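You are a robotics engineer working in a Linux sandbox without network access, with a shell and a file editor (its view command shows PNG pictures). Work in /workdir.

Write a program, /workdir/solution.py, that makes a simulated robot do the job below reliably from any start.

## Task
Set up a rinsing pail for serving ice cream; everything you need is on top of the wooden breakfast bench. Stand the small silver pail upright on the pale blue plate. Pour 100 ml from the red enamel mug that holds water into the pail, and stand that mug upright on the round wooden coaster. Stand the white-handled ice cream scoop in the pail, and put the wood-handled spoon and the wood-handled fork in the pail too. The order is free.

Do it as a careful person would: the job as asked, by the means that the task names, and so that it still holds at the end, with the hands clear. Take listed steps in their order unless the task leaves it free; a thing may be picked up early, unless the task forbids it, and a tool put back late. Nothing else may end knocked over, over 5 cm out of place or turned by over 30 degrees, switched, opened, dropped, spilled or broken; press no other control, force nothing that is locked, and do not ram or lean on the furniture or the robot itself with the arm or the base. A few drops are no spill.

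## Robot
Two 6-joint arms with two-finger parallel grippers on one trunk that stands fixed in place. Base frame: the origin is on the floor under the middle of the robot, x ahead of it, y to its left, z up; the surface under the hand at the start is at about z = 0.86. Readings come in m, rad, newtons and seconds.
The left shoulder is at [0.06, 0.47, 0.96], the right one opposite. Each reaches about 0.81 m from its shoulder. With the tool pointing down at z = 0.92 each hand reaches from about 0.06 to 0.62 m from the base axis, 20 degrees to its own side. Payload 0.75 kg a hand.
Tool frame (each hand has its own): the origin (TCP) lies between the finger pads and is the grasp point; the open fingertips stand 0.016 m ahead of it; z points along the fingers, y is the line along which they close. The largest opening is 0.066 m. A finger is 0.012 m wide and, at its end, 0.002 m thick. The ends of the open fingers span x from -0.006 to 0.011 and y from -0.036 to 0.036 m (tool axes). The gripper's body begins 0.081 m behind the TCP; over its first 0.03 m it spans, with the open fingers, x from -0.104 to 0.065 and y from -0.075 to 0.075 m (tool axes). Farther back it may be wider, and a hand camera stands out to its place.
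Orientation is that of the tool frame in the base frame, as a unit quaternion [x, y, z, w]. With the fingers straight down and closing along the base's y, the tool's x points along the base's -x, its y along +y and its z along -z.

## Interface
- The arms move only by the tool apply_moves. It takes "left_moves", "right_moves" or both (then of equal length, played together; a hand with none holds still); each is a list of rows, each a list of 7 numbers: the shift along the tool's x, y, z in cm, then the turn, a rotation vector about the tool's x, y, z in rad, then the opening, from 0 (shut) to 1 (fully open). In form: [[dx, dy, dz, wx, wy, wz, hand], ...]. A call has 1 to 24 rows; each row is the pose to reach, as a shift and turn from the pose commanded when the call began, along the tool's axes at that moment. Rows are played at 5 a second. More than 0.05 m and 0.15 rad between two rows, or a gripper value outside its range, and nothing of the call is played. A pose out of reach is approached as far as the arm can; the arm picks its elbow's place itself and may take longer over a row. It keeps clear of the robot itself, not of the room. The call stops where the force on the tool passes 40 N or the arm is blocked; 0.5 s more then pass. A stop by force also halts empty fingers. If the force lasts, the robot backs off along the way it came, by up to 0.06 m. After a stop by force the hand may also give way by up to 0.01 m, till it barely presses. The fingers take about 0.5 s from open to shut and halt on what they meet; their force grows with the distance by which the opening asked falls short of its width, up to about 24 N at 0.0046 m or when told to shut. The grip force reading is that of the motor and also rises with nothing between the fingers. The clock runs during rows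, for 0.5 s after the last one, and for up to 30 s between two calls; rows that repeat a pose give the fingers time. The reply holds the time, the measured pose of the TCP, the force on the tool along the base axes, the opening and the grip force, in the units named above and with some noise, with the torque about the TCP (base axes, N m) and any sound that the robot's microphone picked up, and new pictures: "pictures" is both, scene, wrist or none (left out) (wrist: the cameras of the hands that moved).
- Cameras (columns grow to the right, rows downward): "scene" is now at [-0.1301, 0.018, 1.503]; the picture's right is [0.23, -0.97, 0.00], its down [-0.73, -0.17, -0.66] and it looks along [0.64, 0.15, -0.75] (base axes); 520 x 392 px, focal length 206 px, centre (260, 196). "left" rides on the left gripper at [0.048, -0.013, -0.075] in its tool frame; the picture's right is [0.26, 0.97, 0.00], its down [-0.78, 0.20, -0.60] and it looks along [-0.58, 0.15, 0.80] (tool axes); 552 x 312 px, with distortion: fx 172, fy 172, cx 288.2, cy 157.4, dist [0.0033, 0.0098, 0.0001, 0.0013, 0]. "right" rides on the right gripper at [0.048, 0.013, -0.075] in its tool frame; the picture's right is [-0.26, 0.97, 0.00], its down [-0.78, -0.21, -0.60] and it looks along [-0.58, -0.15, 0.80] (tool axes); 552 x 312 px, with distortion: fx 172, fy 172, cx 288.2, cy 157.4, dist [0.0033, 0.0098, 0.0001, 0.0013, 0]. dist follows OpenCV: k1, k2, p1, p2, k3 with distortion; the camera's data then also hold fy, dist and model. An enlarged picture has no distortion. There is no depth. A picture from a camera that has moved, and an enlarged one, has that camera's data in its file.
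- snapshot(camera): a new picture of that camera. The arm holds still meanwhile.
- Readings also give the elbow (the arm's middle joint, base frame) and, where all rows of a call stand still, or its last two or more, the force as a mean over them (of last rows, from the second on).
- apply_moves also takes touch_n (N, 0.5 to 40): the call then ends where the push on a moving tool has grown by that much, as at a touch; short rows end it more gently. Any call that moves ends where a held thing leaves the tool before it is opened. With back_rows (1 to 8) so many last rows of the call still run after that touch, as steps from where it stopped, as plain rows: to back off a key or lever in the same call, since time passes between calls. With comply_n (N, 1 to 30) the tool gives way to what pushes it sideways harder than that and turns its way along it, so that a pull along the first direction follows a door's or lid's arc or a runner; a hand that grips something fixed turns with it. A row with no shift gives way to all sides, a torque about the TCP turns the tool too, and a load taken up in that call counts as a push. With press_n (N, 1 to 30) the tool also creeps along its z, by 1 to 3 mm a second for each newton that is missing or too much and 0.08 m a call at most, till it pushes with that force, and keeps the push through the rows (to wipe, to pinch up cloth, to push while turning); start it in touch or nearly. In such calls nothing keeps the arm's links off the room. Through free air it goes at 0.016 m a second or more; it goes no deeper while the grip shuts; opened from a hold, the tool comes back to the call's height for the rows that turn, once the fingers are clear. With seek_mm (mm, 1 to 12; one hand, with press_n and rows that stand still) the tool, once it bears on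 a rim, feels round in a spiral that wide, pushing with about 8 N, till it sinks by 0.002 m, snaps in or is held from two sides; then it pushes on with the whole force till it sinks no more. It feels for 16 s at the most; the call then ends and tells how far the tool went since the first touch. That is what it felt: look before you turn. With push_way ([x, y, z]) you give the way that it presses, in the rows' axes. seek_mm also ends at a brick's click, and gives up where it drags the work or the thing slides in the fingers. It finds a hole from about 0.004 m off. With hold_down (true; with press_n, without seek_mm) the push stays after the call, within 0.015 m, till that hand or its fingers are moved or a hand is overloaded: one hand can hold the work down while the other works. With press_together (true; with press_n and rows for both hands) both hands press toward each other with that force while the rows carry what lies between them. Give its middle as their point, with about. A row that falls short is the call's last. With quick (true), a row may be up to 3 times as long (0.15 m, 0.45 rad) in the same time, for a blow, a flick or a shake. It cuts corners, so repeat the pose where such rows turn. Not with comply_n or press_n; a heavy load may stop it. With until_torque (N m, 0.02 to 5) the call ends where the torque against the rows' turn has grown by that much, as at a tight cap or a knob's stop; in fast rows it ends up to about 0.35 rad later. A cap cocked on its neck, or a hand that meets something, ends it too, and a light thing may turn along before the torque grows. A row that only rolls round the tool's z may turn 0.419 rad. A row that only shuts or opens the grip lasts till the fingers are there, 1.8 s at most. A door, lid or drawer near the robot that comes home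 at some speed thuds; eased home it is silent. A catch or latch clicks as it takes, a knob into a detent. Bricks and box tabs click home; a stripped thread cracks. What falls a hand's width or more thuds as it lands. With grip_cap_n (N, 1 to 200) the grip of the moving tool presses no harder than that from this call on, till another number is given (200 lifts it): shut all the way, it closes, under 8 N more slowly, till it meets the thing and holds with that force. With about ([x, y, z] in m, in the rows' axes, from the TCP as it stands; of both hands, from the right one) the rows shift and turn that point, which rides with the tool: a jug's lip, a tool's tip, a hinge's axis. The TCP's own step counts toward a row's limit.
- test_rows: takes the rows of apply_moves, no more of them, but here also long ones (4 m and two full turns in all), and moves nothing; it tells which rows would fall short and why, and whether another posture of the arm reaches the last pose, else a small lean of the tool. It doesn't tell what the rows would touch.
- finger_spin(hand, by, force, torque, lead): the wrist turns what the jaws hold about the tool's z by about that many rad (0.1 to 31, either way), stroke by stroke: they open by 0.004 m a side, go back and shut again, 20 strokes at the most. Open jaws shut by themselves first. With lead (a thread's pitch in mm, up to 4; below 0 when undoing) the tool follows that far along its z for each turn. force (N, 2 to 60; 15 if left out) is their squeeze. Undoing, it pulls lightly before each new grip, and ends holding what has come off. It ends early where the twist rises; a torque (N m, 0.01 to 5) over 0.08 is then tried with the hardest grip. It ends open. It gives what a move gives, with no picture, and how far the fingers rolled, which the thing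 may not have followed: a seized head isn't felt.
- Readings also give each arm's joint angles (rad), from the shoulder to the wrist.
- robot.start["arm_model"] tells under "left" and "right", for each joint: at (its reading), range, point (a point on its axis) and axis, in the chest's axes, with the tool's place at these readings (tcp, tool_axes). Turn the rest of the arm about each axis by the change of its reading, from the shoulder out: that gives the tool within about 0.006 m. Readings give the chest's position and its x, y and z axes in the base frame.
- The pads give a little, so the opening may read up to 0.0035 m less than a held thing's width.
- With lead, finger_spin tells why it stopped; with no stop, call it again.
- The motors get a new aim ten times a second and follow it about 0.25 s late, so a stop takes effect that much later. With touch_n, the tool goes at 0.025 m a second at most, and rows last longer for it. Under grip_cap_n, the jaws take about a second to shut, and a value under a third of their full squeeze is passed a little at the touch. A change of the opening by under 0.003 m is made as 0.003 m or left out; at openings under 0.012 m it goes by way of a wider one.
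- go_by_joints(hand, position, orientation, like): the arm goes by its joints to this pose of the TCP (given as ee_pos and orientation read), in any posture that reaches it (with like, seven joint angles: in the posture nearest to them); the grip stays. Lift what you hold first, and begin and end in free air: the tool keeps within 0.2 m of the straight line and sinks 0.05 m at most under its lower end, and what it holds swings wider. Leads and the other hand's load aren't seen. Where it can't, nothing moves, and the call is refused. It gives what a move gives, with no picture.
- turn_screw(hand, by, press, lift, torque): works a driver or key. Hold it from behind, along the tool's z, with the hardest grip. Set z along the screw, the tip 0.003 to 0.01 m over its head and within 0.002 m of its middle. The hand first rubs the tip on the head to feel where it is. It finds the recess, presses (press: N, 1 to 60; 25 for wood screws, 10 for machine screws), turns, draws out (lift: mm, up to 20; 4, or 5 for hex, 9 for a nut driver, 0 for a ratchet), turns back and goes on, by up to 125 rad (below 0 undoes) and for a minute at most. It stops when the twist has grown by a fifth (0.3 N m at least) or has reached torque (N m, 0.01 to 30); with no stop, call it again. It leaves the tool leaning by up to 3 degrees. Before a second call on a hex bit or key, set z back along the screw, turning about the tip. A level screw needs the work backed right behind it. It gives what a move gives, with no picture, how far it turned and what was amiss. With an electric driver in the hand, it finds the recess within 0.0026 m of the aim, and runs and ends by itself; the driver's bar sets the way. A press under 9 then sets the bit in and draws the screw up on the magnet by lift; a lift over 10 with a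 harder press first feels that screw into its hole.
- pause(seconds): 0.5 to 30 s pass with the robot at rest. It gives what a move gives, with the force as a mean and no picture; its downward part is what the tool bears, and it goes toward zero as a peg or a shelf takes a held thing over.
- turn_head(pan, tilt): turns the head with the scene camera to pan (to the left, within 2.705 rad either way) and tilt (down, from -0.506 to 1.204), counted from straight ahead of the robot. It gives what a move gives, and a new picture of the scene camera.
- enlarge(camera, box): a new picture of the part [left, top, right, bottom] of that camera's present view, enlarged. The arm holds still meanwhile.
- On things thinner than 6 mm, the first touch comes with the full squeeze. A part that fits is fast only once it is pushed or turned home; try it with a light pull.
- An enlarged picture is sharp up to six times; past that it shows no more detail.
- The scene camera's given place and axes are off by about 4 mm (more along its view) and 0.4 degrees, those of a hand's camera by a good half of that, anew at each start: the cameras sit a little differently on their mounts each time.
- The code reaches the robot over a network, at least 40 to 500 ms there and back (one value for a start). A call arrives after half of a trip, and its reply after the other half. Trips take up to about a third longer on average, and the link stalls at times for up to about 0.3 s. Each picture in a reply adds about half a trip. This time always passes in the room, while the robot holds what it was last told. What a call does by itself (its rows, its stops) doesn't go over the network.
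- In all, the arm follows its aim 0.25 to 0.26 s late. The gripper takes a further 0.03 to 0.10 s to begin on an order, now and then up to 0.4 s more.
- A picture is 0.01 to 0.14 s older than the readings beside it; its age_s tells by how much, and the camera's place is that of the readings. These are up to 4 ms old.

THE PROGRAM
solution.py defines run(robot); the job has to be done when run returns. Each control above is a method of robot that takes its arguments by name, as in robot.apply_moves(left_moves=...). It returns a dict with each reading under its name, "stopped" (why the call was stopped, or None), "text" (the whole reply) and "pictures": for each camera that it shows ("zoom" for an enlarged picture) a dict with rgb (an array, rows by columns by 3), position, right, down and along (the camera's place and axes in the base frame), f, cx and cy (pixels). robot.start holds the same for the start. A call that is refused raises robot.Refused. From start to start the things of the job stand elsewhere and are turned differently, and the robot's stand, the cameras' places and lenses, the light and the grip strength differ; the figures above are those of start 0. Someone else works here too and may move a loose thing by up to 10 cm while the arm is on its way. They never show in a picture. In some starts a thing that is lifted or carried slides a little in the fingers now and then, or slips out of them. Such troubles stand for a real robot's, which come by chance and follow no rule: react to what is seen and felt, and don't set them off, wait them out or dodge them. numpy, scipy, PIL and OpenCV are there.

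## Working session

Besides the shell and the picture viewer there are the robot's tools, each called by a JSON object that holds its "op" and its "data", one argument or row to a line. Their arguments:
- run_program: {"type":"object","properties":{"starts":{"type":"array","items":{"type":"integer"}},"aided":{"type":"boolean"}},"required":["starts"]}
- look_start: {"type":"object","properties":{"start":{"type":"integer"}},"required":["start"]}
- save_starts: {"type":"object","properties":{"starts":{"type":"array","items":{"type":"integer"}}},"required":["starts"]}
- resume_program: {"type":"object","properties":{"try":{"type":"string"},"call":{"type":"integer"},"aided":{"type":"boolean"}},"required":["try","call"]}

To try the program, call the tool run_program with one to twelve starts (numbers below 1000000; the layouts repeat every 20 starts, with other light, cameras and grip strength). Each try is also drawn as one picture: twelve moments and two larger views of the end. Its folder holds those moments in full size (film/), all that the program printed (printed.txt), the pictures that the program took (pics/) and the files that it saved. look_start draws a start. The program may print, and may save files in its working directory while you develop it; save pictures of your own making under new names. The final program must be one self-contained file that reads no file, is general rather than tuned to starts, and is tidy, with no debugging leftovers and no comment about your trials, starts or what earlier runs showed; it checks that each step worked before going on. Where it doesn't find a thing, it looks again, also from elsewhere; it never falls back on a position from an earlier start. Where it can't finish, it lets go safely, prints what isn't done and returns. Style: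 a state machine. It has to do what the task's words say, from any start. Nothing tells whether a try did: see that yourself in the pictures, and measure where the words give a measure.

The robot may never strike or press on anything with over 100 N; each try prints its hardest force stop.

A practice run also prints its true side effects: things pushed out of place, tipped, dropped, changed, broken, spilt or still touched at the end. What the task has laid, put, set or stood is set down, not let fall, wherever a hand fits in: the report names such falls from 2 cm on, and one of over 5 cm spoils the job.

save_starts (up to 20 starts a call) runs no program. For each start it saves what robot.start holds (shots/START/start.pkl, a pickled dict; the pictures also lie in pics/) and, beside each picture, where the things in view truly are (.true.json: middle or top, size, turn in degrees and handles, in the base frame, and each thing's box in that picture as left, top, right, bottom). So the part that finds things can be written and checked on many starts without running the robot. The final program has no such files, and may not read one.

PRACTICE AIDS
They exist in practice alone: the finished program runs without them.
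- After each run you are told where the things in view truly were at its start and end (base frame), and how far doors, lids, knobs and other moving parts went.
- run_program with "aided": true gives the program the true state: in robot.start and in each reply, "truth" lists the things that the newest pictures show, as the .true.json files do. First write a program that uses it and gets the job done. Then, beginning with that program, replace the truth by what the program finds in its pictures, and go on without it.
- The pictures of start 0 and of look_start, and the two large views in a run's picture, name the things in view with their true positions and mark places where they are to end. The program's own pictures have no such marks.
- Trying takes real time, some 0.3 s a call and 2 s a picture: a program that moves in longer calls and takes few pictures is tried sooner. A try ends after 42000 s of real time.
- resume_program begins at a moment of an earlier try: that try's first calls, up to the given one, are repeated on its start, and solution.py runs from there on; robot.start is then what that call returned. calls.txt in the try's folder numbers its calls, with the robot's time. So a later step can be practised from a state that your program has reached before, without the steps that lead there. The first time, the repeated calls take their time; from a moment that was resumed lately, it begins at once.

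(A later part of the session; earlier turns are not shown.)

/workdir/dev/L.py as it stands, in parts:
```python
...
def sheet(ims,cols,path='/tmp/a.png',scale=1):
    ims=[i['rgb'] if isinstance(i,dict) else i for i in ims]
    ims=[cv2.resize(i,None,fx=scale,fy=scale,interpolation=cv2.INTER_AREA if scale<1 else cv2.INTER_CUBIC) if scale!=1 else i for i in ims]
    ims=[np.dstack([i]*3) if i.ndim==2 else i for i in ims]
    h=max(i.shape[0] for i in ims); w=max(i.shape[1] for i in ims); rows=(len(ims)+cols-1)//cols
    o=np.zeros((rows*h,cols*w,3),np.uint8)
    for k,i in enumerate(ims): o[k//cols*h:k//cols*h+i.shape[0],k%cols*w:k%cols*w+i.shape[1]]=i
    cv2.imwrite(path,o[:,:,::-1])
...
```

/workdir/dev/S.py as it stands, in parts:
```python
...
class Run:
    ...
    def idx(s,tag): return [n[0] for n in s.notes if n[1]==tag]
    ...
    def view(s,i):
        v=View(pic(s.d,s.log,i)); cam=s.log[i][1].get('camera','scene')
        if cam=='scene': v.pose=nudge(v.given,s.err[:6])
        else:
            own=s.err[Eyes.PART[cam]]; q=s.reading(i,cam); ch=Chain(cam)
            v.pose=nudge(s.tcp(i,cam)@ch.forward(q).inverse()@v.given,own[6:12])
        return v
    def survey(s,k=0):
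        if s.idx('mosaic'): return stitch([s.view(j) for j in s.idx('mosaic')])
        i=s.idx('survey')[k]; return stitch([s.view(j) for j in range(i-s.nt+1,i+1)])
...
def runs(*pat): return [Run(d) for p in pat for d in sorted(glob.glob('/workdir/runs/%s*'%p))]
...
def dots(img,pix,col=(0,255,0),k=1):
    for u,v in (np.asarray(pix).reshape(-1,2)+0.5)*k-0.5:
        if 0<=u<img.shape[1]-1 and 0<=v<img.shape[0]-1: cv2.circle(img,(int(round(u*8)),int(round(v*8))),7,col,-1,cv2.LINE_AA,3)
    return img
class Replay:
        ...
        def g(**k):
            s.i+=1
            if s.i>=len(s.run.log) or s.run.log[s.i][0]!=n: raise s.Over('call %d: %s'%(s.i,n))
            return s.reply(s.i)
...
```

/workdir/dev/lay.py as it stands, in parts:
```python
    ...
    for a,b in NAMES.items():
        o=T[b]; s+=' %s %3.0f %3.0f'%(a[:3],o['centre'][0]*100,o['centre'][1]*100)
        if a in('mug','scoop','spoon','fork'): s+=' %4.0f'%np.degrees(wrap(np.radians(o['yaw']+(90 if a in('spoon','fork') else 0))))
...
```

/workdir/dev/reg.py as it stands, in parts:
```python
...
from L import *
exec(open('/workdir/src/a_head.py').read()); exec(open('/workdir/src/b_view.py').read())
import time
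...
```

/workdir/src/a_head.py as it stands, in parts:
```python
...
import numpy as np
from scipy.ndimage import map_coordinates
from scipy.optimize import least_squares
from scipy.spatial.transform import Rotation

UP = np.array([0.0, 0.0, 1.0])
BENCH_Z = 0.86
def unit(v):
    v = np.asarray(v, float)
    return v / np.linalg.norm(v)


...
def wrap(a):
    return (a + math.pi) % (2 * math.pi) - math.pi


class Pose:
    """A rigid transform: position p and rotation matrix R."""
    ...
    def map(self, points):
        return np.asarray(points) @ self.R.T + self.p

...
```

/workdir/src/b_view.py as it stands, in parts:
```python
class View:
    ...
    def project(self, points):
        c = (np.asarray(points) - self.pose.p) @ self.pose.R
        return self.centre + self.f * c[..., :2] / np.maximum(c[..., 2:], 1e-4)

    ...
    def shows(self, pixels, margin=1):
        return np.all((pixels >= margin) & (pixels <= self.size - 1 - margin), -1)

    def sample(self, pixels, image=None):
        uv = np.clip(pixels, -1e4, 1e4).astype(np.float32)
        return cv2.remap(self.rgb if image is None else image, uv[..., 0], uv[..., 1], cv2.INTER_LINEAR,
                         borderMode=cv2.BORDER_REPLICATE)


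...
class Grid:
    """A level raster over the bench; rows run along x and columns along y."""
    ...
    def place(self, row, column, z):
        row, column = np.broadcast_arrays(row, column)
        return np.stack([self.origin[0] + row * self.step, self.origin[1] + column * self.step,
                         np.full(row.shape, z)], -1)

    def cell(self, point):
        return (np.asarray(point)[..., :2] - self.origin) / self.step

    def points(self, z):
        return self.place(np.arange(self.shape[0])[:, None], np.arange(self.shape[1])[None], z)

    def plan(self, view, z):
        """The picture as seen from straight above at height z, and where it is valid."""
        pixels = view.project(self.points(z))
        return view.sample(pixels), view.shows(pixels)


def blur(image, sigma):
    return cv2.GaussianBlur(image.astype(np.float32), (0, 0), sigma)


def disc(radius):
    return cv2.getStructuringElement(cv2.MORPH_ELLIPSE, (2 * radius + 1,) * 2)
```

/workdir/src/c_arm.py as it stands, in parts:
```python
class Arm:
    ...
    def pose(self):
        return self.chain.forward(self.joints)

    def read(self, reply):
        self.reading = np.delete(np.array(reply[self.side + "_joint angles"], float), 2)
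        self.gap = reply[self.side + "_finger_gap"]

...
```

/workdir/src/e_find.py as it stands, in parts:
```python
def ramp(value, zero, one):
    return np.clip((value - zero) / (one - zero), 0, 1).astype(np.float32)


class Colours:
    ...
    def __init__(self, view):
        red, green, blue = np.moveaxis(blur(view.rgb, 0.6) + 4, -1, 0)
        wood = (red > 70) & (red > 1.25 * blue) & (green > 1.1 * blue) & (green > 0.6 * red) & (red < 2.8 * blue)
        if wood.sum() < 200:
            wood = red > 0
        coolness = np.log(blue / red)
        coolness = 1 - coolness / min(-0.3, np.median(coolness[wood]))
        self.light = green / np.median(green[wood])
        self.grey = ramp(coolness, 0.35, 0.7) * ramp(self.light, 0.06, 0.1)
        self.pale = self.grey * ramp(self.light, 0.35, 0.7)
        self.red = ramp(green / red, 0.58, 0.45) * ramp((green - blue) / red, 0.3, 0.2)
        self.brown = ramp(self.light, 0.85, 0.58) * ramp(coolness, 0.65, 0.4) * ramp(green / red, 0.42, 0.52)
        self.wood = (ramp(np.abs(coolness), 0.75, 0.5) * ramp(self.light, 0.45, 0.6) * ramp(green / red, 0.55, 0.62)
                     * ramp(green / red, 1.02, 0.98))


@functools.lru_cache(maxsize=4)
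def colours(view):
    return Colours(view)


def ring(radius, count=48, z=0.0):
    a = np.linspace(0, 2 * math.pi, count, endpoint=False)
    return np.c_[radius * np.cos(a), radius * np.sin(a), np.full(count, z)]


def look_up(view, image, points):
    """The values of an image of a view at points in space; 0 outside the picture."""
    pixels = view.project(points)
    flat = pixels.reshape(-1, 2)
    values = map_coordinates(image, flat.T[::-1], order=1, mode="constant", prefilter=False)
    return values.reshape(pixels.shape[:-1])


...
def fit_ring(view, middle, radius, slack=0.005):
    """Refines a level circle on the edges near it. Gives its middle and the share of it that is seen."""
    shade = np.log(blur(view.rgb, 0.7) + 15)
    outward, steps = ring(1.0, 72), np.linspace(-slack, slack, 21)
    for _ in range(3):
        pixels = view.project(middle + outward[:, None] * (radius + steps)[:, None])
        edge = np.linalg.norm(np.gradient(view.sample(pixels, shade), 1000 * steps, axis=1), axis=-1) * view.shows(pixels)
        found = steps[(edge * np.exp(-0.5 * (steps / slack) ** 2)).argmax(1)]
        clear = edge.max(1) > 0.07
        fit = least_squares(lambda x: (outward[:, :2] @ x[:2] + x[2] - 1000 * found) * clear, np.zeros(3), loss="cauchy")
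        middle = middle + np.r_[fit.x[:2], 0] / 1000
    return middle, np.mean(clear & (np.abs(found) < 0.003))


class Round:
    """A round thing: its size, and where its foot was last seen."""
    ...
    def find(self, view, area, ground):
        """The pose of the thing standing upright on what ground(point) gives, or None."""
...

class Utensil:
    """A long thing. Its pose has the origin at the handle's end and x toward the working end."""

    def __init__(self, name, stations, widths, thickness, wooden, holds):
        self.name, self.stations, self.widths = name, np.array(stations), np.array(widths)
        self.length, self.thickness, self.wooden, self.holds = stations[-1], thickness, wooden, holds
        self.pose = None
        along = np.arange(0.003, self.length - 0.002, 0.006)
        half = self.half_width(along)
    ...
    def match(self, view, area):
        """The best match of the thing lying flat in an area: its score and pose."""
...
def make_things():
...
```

View /tmp/a.png

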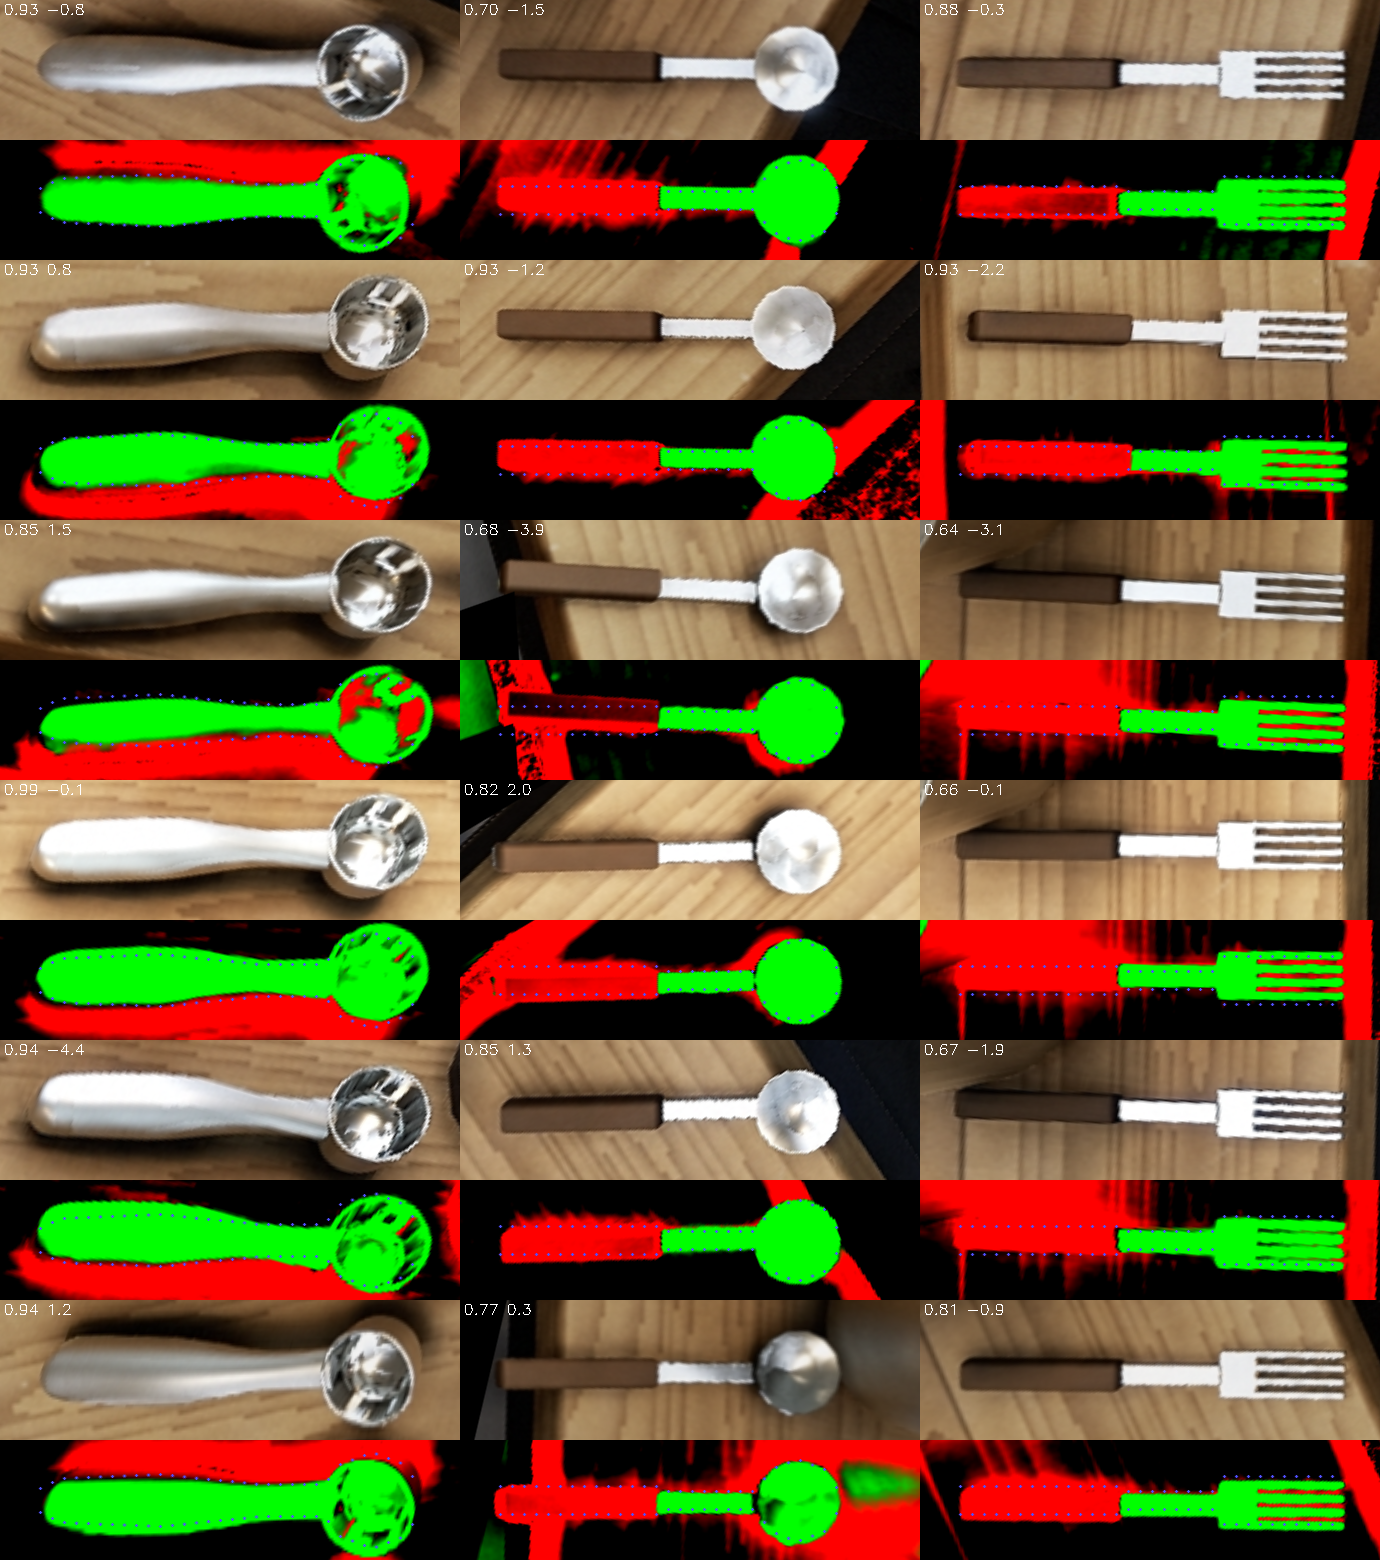

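```bash
cd /workdir && cat > /tmp/t.py <<'EOF'
exec(open('/workdir/dev/S.py').read())
for r in runs('003','004','005'):
    v=r.survey(); R_,G,B=np.moveaxis(blur(v.rgb,0.8)+4,-1,0)
    wood=(R_ > 70) & (R_ > 1.25 * B) & (G > 1.1 * B) & (G > 0.6 * R_) & (R_ < 2.8 * B)
    hue=np.log(G/B)/np.maximum(np.log(R_/B),0.1); sat=np.log(R_/B)
    s=r.name+' wood hue %s sat %s'%(np.percentile(hue[wood],[2,10,50,90]).round(2),np.percentile(sat[wood],[10,50,90]).round(2))
    for th in make_things()[5:]:
        c=np.array(r.T[th.name]['centre'])
        _,th.pose=th.match(v,(c[0]-.09,c[0]+.09,c[1]-.09,c[1]+.09))
        P=th.pose.map([[a,0,0] for a in np.arange(0.04,0.07,0.002)]); Q=th.pose.map([[a,k,0] for a in np.arange(0.02,0.07,0.002) for k in(-.013,.013)])
        s+=' | h %.2f±%.2f s %.2f l %.2f  out h %.2f'%(look_up(v,hue,P).mean(),look_up(v,hue,P).std(),look_up(v,sat,P).mean(),look_up(v,G,P).mean()/np.median(G[wood]),np.median(look_up(v,hue,Q)))
    print(s)
EOF
python3 /tmp/t.py
```

```text
003_start1 wood hue [0.54 0.57 0.63 0.67] sat [0.47 0.6  0.82] | h 0.49±0.01 s 0.69 l 0.62  out h 0.62 | h 0.50±0.01 s 0.74 l 0.41  out h 0.59
004_start2 wood hue [0.58 0.6  0.66 0.7 ] sat [0.37 0.52 0.74] | h 0.52±0.01 s 0.63 l 0.65  out h 0.64 | h 0.53±0.01 s 0.64 l 0.38  out h 0.61
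004_start3 wood hue [0.5  0.54 0.58 0.62] sat [0.47 0.67 0.87] | h 0.52±0.02 s 1.61 l 0.12  out h 0.53 | h 0.44±0.01 s 0.57 l 0.49  out h 0.54
004_start4 wood hue [0.53 0.56 0.61 0.67] sat [0.26 0.43 0.6 ] | h 0.53±0.01 s 0.89 l 0.23  out h 0.57 | h 0.43±0.02 s 0.30 l 0.77  out h 0.66
005_start0 wood hue [0.52 0.55 0.58 0.63] sat [0.39 0.59 0.75] | h 0.49±0.01 s 0.67 l 0.51  out h 0.57 | h 0.46±0.02 s 0.48 l 0.67  out h 0.57
005_start5 wood hue [0.55 0.58 0.63 0.67] sat [0.48 0.59 0.76] | h 0.51±0.02 s 0.67 l 0.59  out h 0.61 | h 0.52±0.01 s 0.66 l 0.58  out h 0.62
005_start6 wood hue [0.56 0.58 0.61 0.67] sat [0.45 0.62 0.77] | h 0.52±0.02 s 0.55 l 0.65  out h 0.64 | h 0.52±0.01 s 0.69 l 0.39  out h 0.60
005_start7 wood hue [0.55 0.59 0.64 0.68] sat [0.43 0.54 0.7 ] | h 0.51±0.01 s 0.64 l 0.60  out h 0.63 | h 0.51±0.01 s 0.60 l 0.42  out h 0.59
005_start8 wood hue [0.54 0.56 0.59 0.62] sat [0.46 0.54 0.68] | h 0.49±0.02 s 0.57 l 0.59  out h 0.58 | h 0.48±0.02 s 0.53 l 0.40  out h 0.59
005_start9 wood hue [0.56 0.58 0.61 0.65] sat [0.48 0.59 0.75] | h 0.52±0.01 s 0.67 l 0.54  out h 0.60 | h 0.53±0.02 s 0.65 l 0.53  out h 0.59
```

```bash
cd /workdir && python3 - <<'EOF'
s=open('src/e_find.py').read()
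i=s.index('class Utensil:')
head=s[:i]
head=head.replace('''        self.brown = ramp(self.light, 0.85, 0.58) * ramp(coolness, 0.65, 0.4) * ramp(green / red, 0.42, 0.52)
''','''        hue = np.log(green / blue) / np.maximum(np.log(red / blue), 0.1)
        self.brown = (ramp(self.light, 1.2, 0.8) * ramp(coolness, 0.8, 0.5) * ramp(hue, 0.2, 0.3)
                      * ramp(hue - np.median(hue[wood]), 0.0, -0.07))
        self.shade = np.log(blur(view.rgb, 0.6) + 15)
''')
head=head.replace('''    pixels = view.project(points)
    flat = pixels.reshape(-1, 2)
    values = map_coordinates(image, flat.T[::-1], order=1, mode="constant", prefilter=False)
    return values.reshape(pixels.shape[:-1])
''','''    pixels = view.project(points)
    values = view.sample(pixels.reshape(len(pixels), -1, 2), image, cv2.BORDER_CONSTANT)
    return values.reshape(pixels.shape[:-1] + image.shape[2:])
''')
head=head.replace('''    shade = np.log(blur(view.rgb, 0.7) + 15)
    outward''','''    shade = colours(view).shade
    outward''')
open('src/e_find.py','w').write(head.rstrip('\n')+'\n')
open('src/f_utensil.py','w').write('''

def search(score, guesses, steps):
    """Narrows in on the parameters with the best score(parameters, slack). Gives that score and them."""
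    random = np.random.default_rng(0)
    for width in (3, 2.5, 2, 1.5, 1, 0.7, 0.5, 0.3, 0):
        scores = score(guesses, 0.0016 + 0.0005 * width)
        order = np.argsort(-scores)[:12]
        best = guesses[order]
        guesses = np.r_[best, np.repeat(best, 20, 0) + width * random.normal(0, steps, (20 * len(best), len(steps)))]
    return scores[order[0]], best[0]


class Utensil:
    """A long thing. Its pose has the origin at the handle's end and x toward the working end."""

    def __init__(self, name, sections, parts, wooden, holds):
        self.name, self.wooden, self.holds, self.pose = name, wooden, holds, None
        self.sections = np.array(sections) / 1000
        self.length, self.height = self.sections[-1, 0], self.sections[:, 2].max()
        self.along = np.arange(0.003, self.length - 0.002, 0.004)
        self.wide, self.thick, rise = self.section(self.along)
        self.spine = np.c_[self.along, 0 * rise, rise]
        self.part = np.searchsorted(parts, self.along)
        self.ends = np.outer([0, self.length] + [parts[0]] * wooden, [1, 0, 0])
        self.cloud = np.concatenate([self.spine + np.c_[0 * rise, y * self.wide, z * self.thick] for y, z, _ in ring(1, 8)])

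    @property
    def middle(self):
        return self.pose.map([self.length / 2, 0, 0])

    def section(self, along):
        """Half the width, half the thickness and the rise of the middle, that far from the handle's end."""
        return [np.interp(along, self.sections[:, 0], column) for column in (self.sections[:, 1:] / (2, 2, 1)).T]

    def score(self, view, origins, turns, slack, shown=lambda points: points[..., 2] > 0):
        """How well colours and outline match the picture where shown(points), for many poses at once."""
        c, (x, y, z) = colours(view), turns.transpose(2, 0, 1)[:, :, None]
        spine, ends = (origins[:, None] + points @ turns.transpose(0, 2, 1) for points in (self.spine, self.ends))
        across = np.cross(x, spine - view.pose.p)
        across /= np.linalg.norm(across, axis=-1, keepdims=True)
        half = across * np.hypot(self.wide * (across * y).sum(-1), self.thick * (across * z).sum(-1))[..., None]

        def edge(points, way):
            step = look_up(view, c.shade, points + slack * way) - look_up(view, c.shade, points - slack * way)
            step = np.linalg.norm(step - 0.6 * step.mean(-1, keepdims=True), axis=-1)
            return step / np.hypot(step, 0.15)

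        def colour(points):
            brown = self.wooden & (self.part == 0)
            return np.where(brown, look_up(view, c.brown, points), look_up(view, c.pale, points))

        fit = sum(edge(spine + side * half, across) * (0.4 + 0.6 * colour(spine + side * (half - slack * across)))
                  for side in (-1, 1)) / 2
        fit *= 0.3 + 0.7 * np.maximum(colour(spine - 0.3 * half), colour(spine + 0.3 * half))
        weights = (shown(spine) & view.shows(view.project(spine))) * (self.part == np.arange(3)[:, None, None])
        mean = (fit * weights).sum((0, 2)) / (weights.sum((0, 2)) + 1)
        worst = (((fit * weights).sum(2) + mean) / (weights.sum(2) + 1)).min(0)
        return (0.6 * mean + 0.4 * worst) * (0.8 + 0.2 * np.where(shown(ends), edge(ends, x), 0.6).mean(1))

    def match(self, view, area):
        """The best match of the thing lying flat in an area: its score and pose."""
        c, grid, z = colours(view), Grid(*area, 0.003), BENCH_Z + self.height / 2
        pale = look_up(view, c.pale, grid.points(z))
        seeds = (pale > 0.5) & (blur(pale, 1) - blur(pale, 6) > 0.2) & (np.add(*np.indices(pale.shape)) % 2 == 0)
        necks, angles = grid.place(*np.nonzero(seeds), z), np.radians(np.arange(0, 360, 3))
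        if not len(necks):
            return 0.0, None
        neck = self.along[self.part == 1].mean()
        rough = sum(look_up(view, c.brown if self.wooden and not part else c.pale, necks[:, None] + ring(along - neck, 120))
                    for along, part in zip(self.along[2::4], self.part[2::4]))
        i, j = np.unravel_index(np.argsort(-rough, axis=None)[:3000], rough.shape)

        def poses(guesses):
            turns = Rotation.from_euler("z", guesses[:, 2:]).as_matrix()
            return np.insert(guesses[:, :2], 2, z, axis=1) - turns[:, :, 0] * neck, turns

        score, best = search(lambda guesses, slack: self.score(view, *poses(guesses), slack),
                             np.c_[necks[i, :2], angles[j]], (0.001, 0.001, 0.012))
        return score, Pose(*(part[0] for part in poses(best[None])))


def make_things():
    handle = [(0, 14, 8, 0), (79, 14, 8, 0), (81, 9, 2, 0)]
    return (Round("plate", 0.1, 0.1, 0.013, like_plate),
            Round("coaster", 0.0415, 0.046, 0.009, like_coaster),
            Round("pail", 0.066, 0.051, 0.1, like_pail),
            Round("mug", 0.0345, 0.036, 0.0745, like_mug),
            Utensil("scoop", [(0, 10, 10, 0), (8, 21, 21, 0), (30, 25, 25, 0), (70, 26, 26, 0), (115, 15, 15, 0),
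                              (142, 16, 16, 0), (148, 34, 16, 7), (166, 48, 22, 6), (184, 34, 16, 7), (190, 10, 4, 11)],
                    (0.08, 0.142), False, (0.04, 0.055)),
            Utensil("spoon", handle + [(128, 9, 2, 0), (132, 24, 4, 1), (139, 36, 6, 1), (148, 41, 8, 1),
                                       (158, 36, 6, 1), (165, 24, 4, 1), (169, 6, 2, 1)],
                    (0.08, 0.128), True, (0.015, 0.025)),
            Utensil("fork", handle + [(129, 9, 2, 0), (131, 23, 2, 0), (190, 23, 2, 0)],
                    (0.08, 0.13), True, (0.02, 0.035)))
''')
s=open('src/b_view.py').read()
s=s.replace('''    def sample(self, pixels, image=None):
        uv = np.clip(pixels, -1e4, 1e4).astype(np.float32)
        return cv2.remap(self.rgb if image is None else image, uv[..., 0], uv[..., 1], cv2.INTER_LINEAR,
                         borderMode=cv2.BORDER_REPLICATE)''','''    def sample(self, pixels, image=None, border=cv2.BORDER_REPLICATE):
        uv = np.clip(pixels, -1e4, 1e4).astype(np.float32)
        return cv2.remap(self.rgb if image is None else image, uv, None, cv2.INTER_LINEAR, borderMode=border)''')
open('src/b_view.py','w').write(s)
s=open('src/a_head.py').read()
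s=s.replace('from scipy.ndimage import map_coordinates\n','').replace('from scipy.spatial.transform','from scipy.spatial import cKDTree\nfrom scipy.spatial.transform')
open('src/a_head.py','w').write(s)
EOF
cat > dev/tut.py <<'EOF'
exec(open('/workdir/dev/S.py').read())
AREA=(0.15,0.62,-0.6,0.8)
for r in runs(*sys.argv[1:]):
    v=r.survey(); line=r.name; t=time.time()
    ths=make_things(); pl=ths[0].find(v,AREA,lambda p:BENCH_Z).p-r.T['plate']['centre']
    for th in ths[4:]:
        o=r.T[th.name]; c=np.array(o['centre'])+pl
        s,th.pose=th.match(v,AREA); ex='%.2f %4.1fd'%(s,np.degrees(wrap(math.atan2(*th.pose.R[1::-1,0])-np.radians(o['yaw']+(0 if th.name=='scoop' else 90)))))
        w=copy.copy(v); w.rgb=v.rgb.copy(); cv2.fillConvexPoly(w.rgb,cv2.convexHull(v.project(th.pose.map(th.cloud*[1,1.3,1.3])).astype(np.int32)),(160,120,80))
        line+=' | %s %s %s (next %.2f)'%(th.name[:3],'%3.0f %3.0f'%tuple((th.middle-c)[:2]*1000),ex,th.match(w,AREA)[0])
    print(line,'%.1fs'%(time.time()-t))
EOF
python3 dev/tut.py 003 004 005 006
```

```text
003_start1 | sco  -0   1 0.64  1.4d (next 0.27) | spo   6  -1 0.78  1.0d (next 0.48) | for   4  -0 0.90 -0.4d (next 0.49) 3.1s
004_start2 | sco   2   5 0.67 -0.8d (next 0.27) | spo  -0  -4 0.75 -1.5d (next 0.51) | for  -1  -3 0.88 -1.2d (next 0.51) 2.7s
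004_start3 | sco   1   1 0.66  0.3d (next 0.29) | spo   2   1 0.83 -1.5d (next 0.52) | for   3   1 0.87 -0.4d (next 0.54) 3.1s
004_start4 | sco   3  -5 0.60 -1.8d (next 0.41) | spo   4   3 0.86 -0.2d (next 0.53) | for   1   6 0.80 -0.2d (next 0.48) 3.3s
005_start0 | sco   2   1 0.64 -0.2d (next 0.38) | spo   3   0 0.79  0.3d (next 0.48) | for   2  -1 0.81  0.1d (next 0.50) 3.0s
005_start5 | sco   3   4 0.60 -0.1d (next 0.27) | spo   1  -0 0.84  0.2d (next 0.53) | for  -1   0 0.84 -0.7d (next 0.45) 2.9s
005_start6 | sco   6   5 0.59 -0.8d (next 0.27) | spo  -2   1 0.80 -0.2d (next 0.54) | for  -0   2 0.88 -0.6d (next 0.56) 2.9s
005_start7 | sco   1  -1 0.72  0.4d (next 0.34) | spo   4  -2 0.78 -0.2d (next 0.53) | for   3  -1 0.88 -0.5d (next 0.45) 3.2s
005_start8 | sco   2   3 0.71  0.2d (next 0.40) | spo   3   0 0.82 -1.0d (next 0.52) | for   1   0 0.84  0.4d (next 0.54) 2.9s
005_start9 | sco   1   3 0.59  1.5d (next 0.32) | spo   1   1 0.83  0.1d (next 0.50) | for   1   1 0.86 -0.6d (next 0.51) 3.2s
006_start0 | sco   1   0 0.65  0.9d (next 0.32) | spo   3  -1 0.75 -0.1d (next 0.51) | for   3  -1 0.81  0.1d (next 0.49) 3.1s
```

```bash
cd /workdir && python3 - <<'EOF'
s=open('src/e_find.py').read()
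i=s.index('        self.wood = ('); j=s.index('@functools.lru_cache')
s=s[:i]+'''        self.wood = ramp(np.abs(coolness + 0.2), 0.95, 0.8) * ramp(self.light, 0.15, 0.25) * ramp(np.abs(hue - np.median(hue[wood])), 0.25, 0.15)


'''+s[j:]
open('src/e_find.py','w').write(s)
EOF
cat > src/g_plan.py <<'EOF'


def silhouette(view, clouds, margin):
    """Marks the pixels covered by things, each given as points on its surface."""
    mask = np.zeros(view.rgb.shape[:2], np.uint8)
    for cloud in clouds:
        cv2.fillConvexPoly(mask, cv2.convexHull(np.clip(view.project(cloud), -1e4, 1e4).astype(np.int32)), 1)
    return cv2.dilate(mask, disc(margin)).astype(np.float32)


class Bench:
    """Where a survey shows bare wood, and where it shows things that are no part of the job."""

    GRID = Grid(0.1, 0.75, -0.65, 0.85, 0.005)
    CLUTTER_HEIGHT = 0.1

    def __init__(self, view, things):
        known = silhouette(view, [thing.pose.map(thing.cloud) for thing in things if thing.pose], 6)
        known, wood = (look_up(view, image, self.GRID.points(BENCH_Z)) > 0.5 for image in (known, colours(view).wood))
        wood = cv2.medianBlur(wood.astype(np.uint8), 5)
        front = int(np.median(wood.argmax(0)))
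        other = ((wood == 0) & ~known).astype(np.uint8)
        other[:front + 12] = 0
        other = cv2.morphologyEx(other, cv2.MORPH_OPEN, disc(3))
        rows, columns = np.nonzero(other[::2, ::2])
        self.clutter = np.concatenate([self.GRID.place(2 * rows, 2 * columns, BENCH_Z + z)
                                       for z in np.linspace(0.02, self.CLUTTER_HEIGHT, 5)])
        self.front = self.GRID.place(front, 0, 0)[0]
EOF
cat > /tmp/t.py <<'EOF'
exec(open('/workdir/dev/S.py').read())
AREA=(0.15,0.62,-0.6,0.8); ims=[]
for r in runs('004','005_start[056]','006'):
    v=r.survey(); ths=make_things()
    for th in ths:
        if isinstance(th,Round): th.pose=th.find(v,AREA,lambda p:BENCH_Z); th.cloud=np.r_[ring(th.foot_radius),ring(th.radius,48,th.height)]
        else: th.pose=th.match(v,AREA)[1]
    b=Bench(v,ths); g=Grid(0.1,0.75,-0.65,0.85,0.002); im=g.plan(v,BENCH_Z)[0]
    dots(im,g.cell(b.clutter)[:,::-1],(255,0,0)); im[int((b.front-0.1)/0.002)]=(0,255,0)
    ims.append(im[::-1,::-1].copy())
sheet(ims,2)
EOF
python3 /tmp/t.py
```

```text
(no output)
```

View /tmp/a.png

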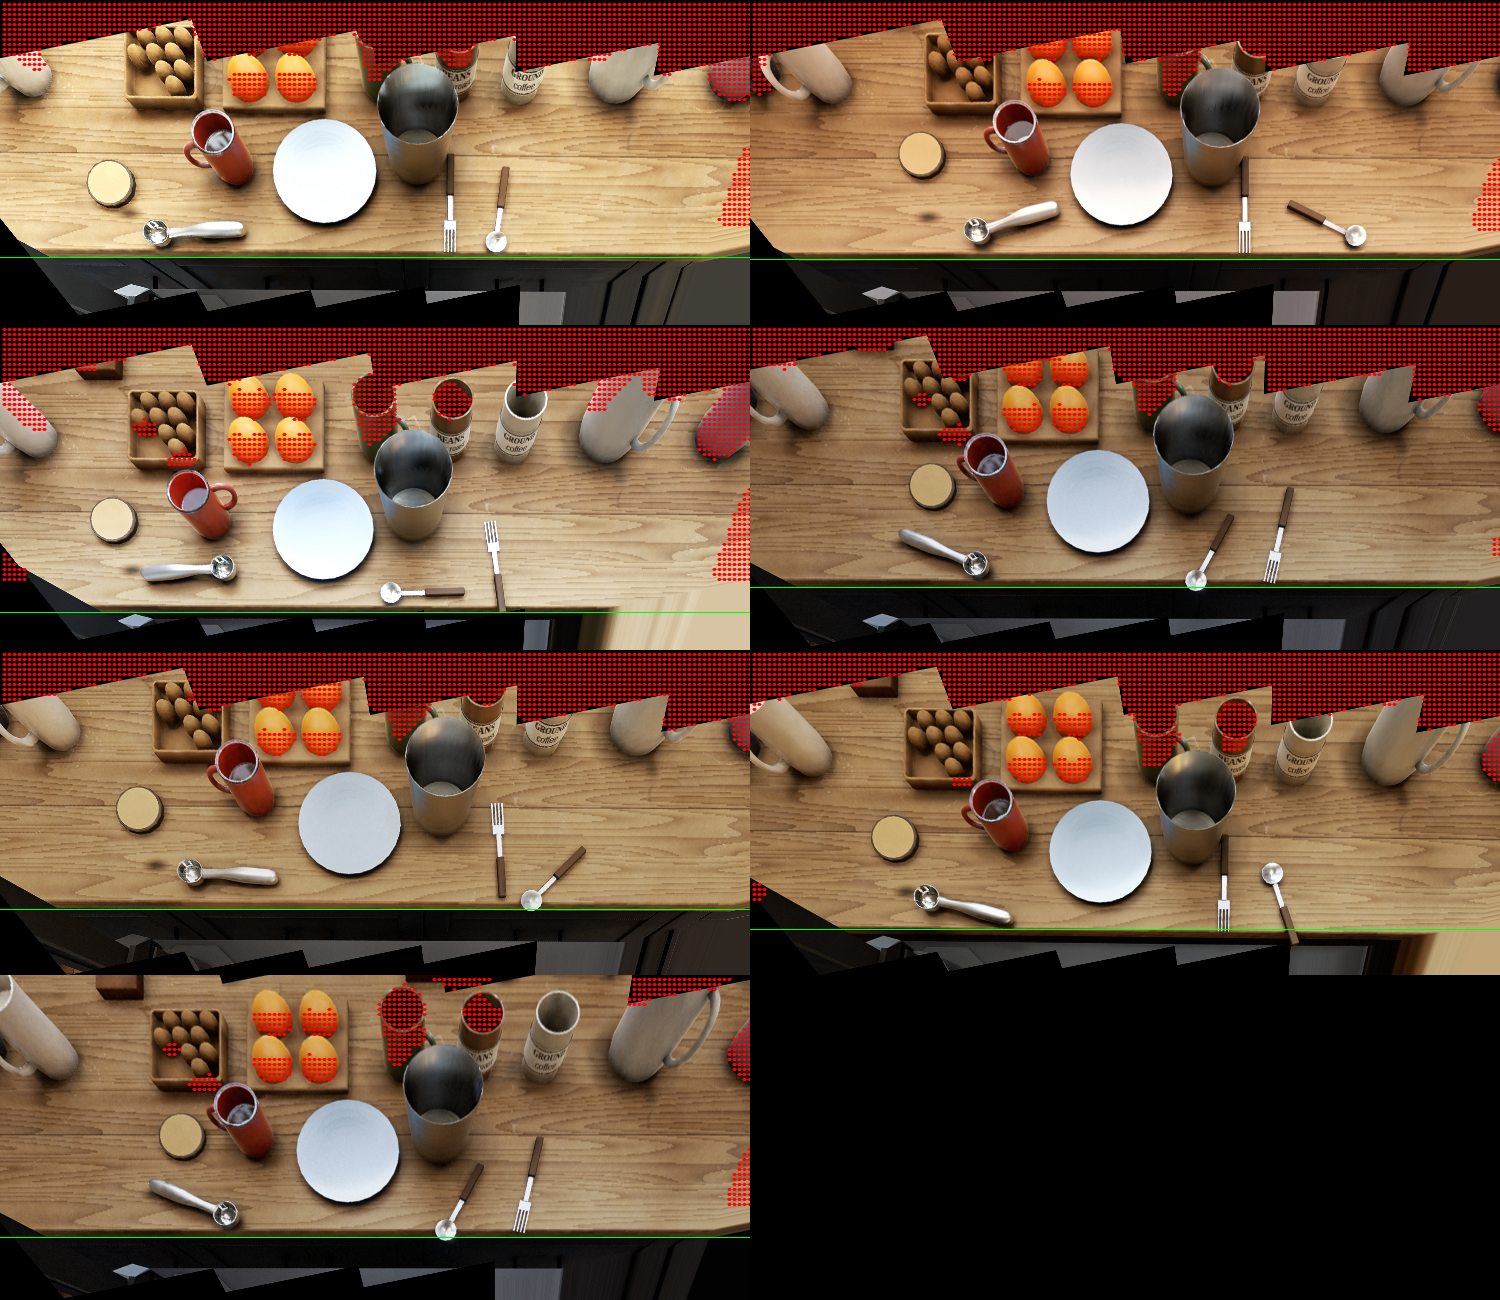

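```bash
cd /workdir && cat > /tmp/t.py <<'EOF'
exec(open('/workdir/dev/S.py').read())
AREA=(0.15,0.62,-0.6,0.8); ims=[]
for r in runs('005'):
    v=r.view(r.idx('mug')[0]); mug=make_things()[3]; mug.pose=mug.find(r.survey(),AREA,lambda p:BENCH_Z)
    top,_=fit_ring(v,mug.top,0.0345)
    away=unit((top-v.pose.p)*[1,1,0]); side=np.cross(UP,away)
    a,b=np.meshgrid(np.arange(0.05,-0.05,-0.0002),np.arange(0.05,-0.05,-0.0002))
    im=v.sample(v.project(top+a[...,None]*side+b[...,None]*away))
    for rr in(0.030,0.033,0.036): dots(im,250+ring(rr,24)[:,:2]/0.0002)
    ims.append(im)
sheet(ims,3)
EOF
python3 /tmp/t.py
```

```text
(no output)
```

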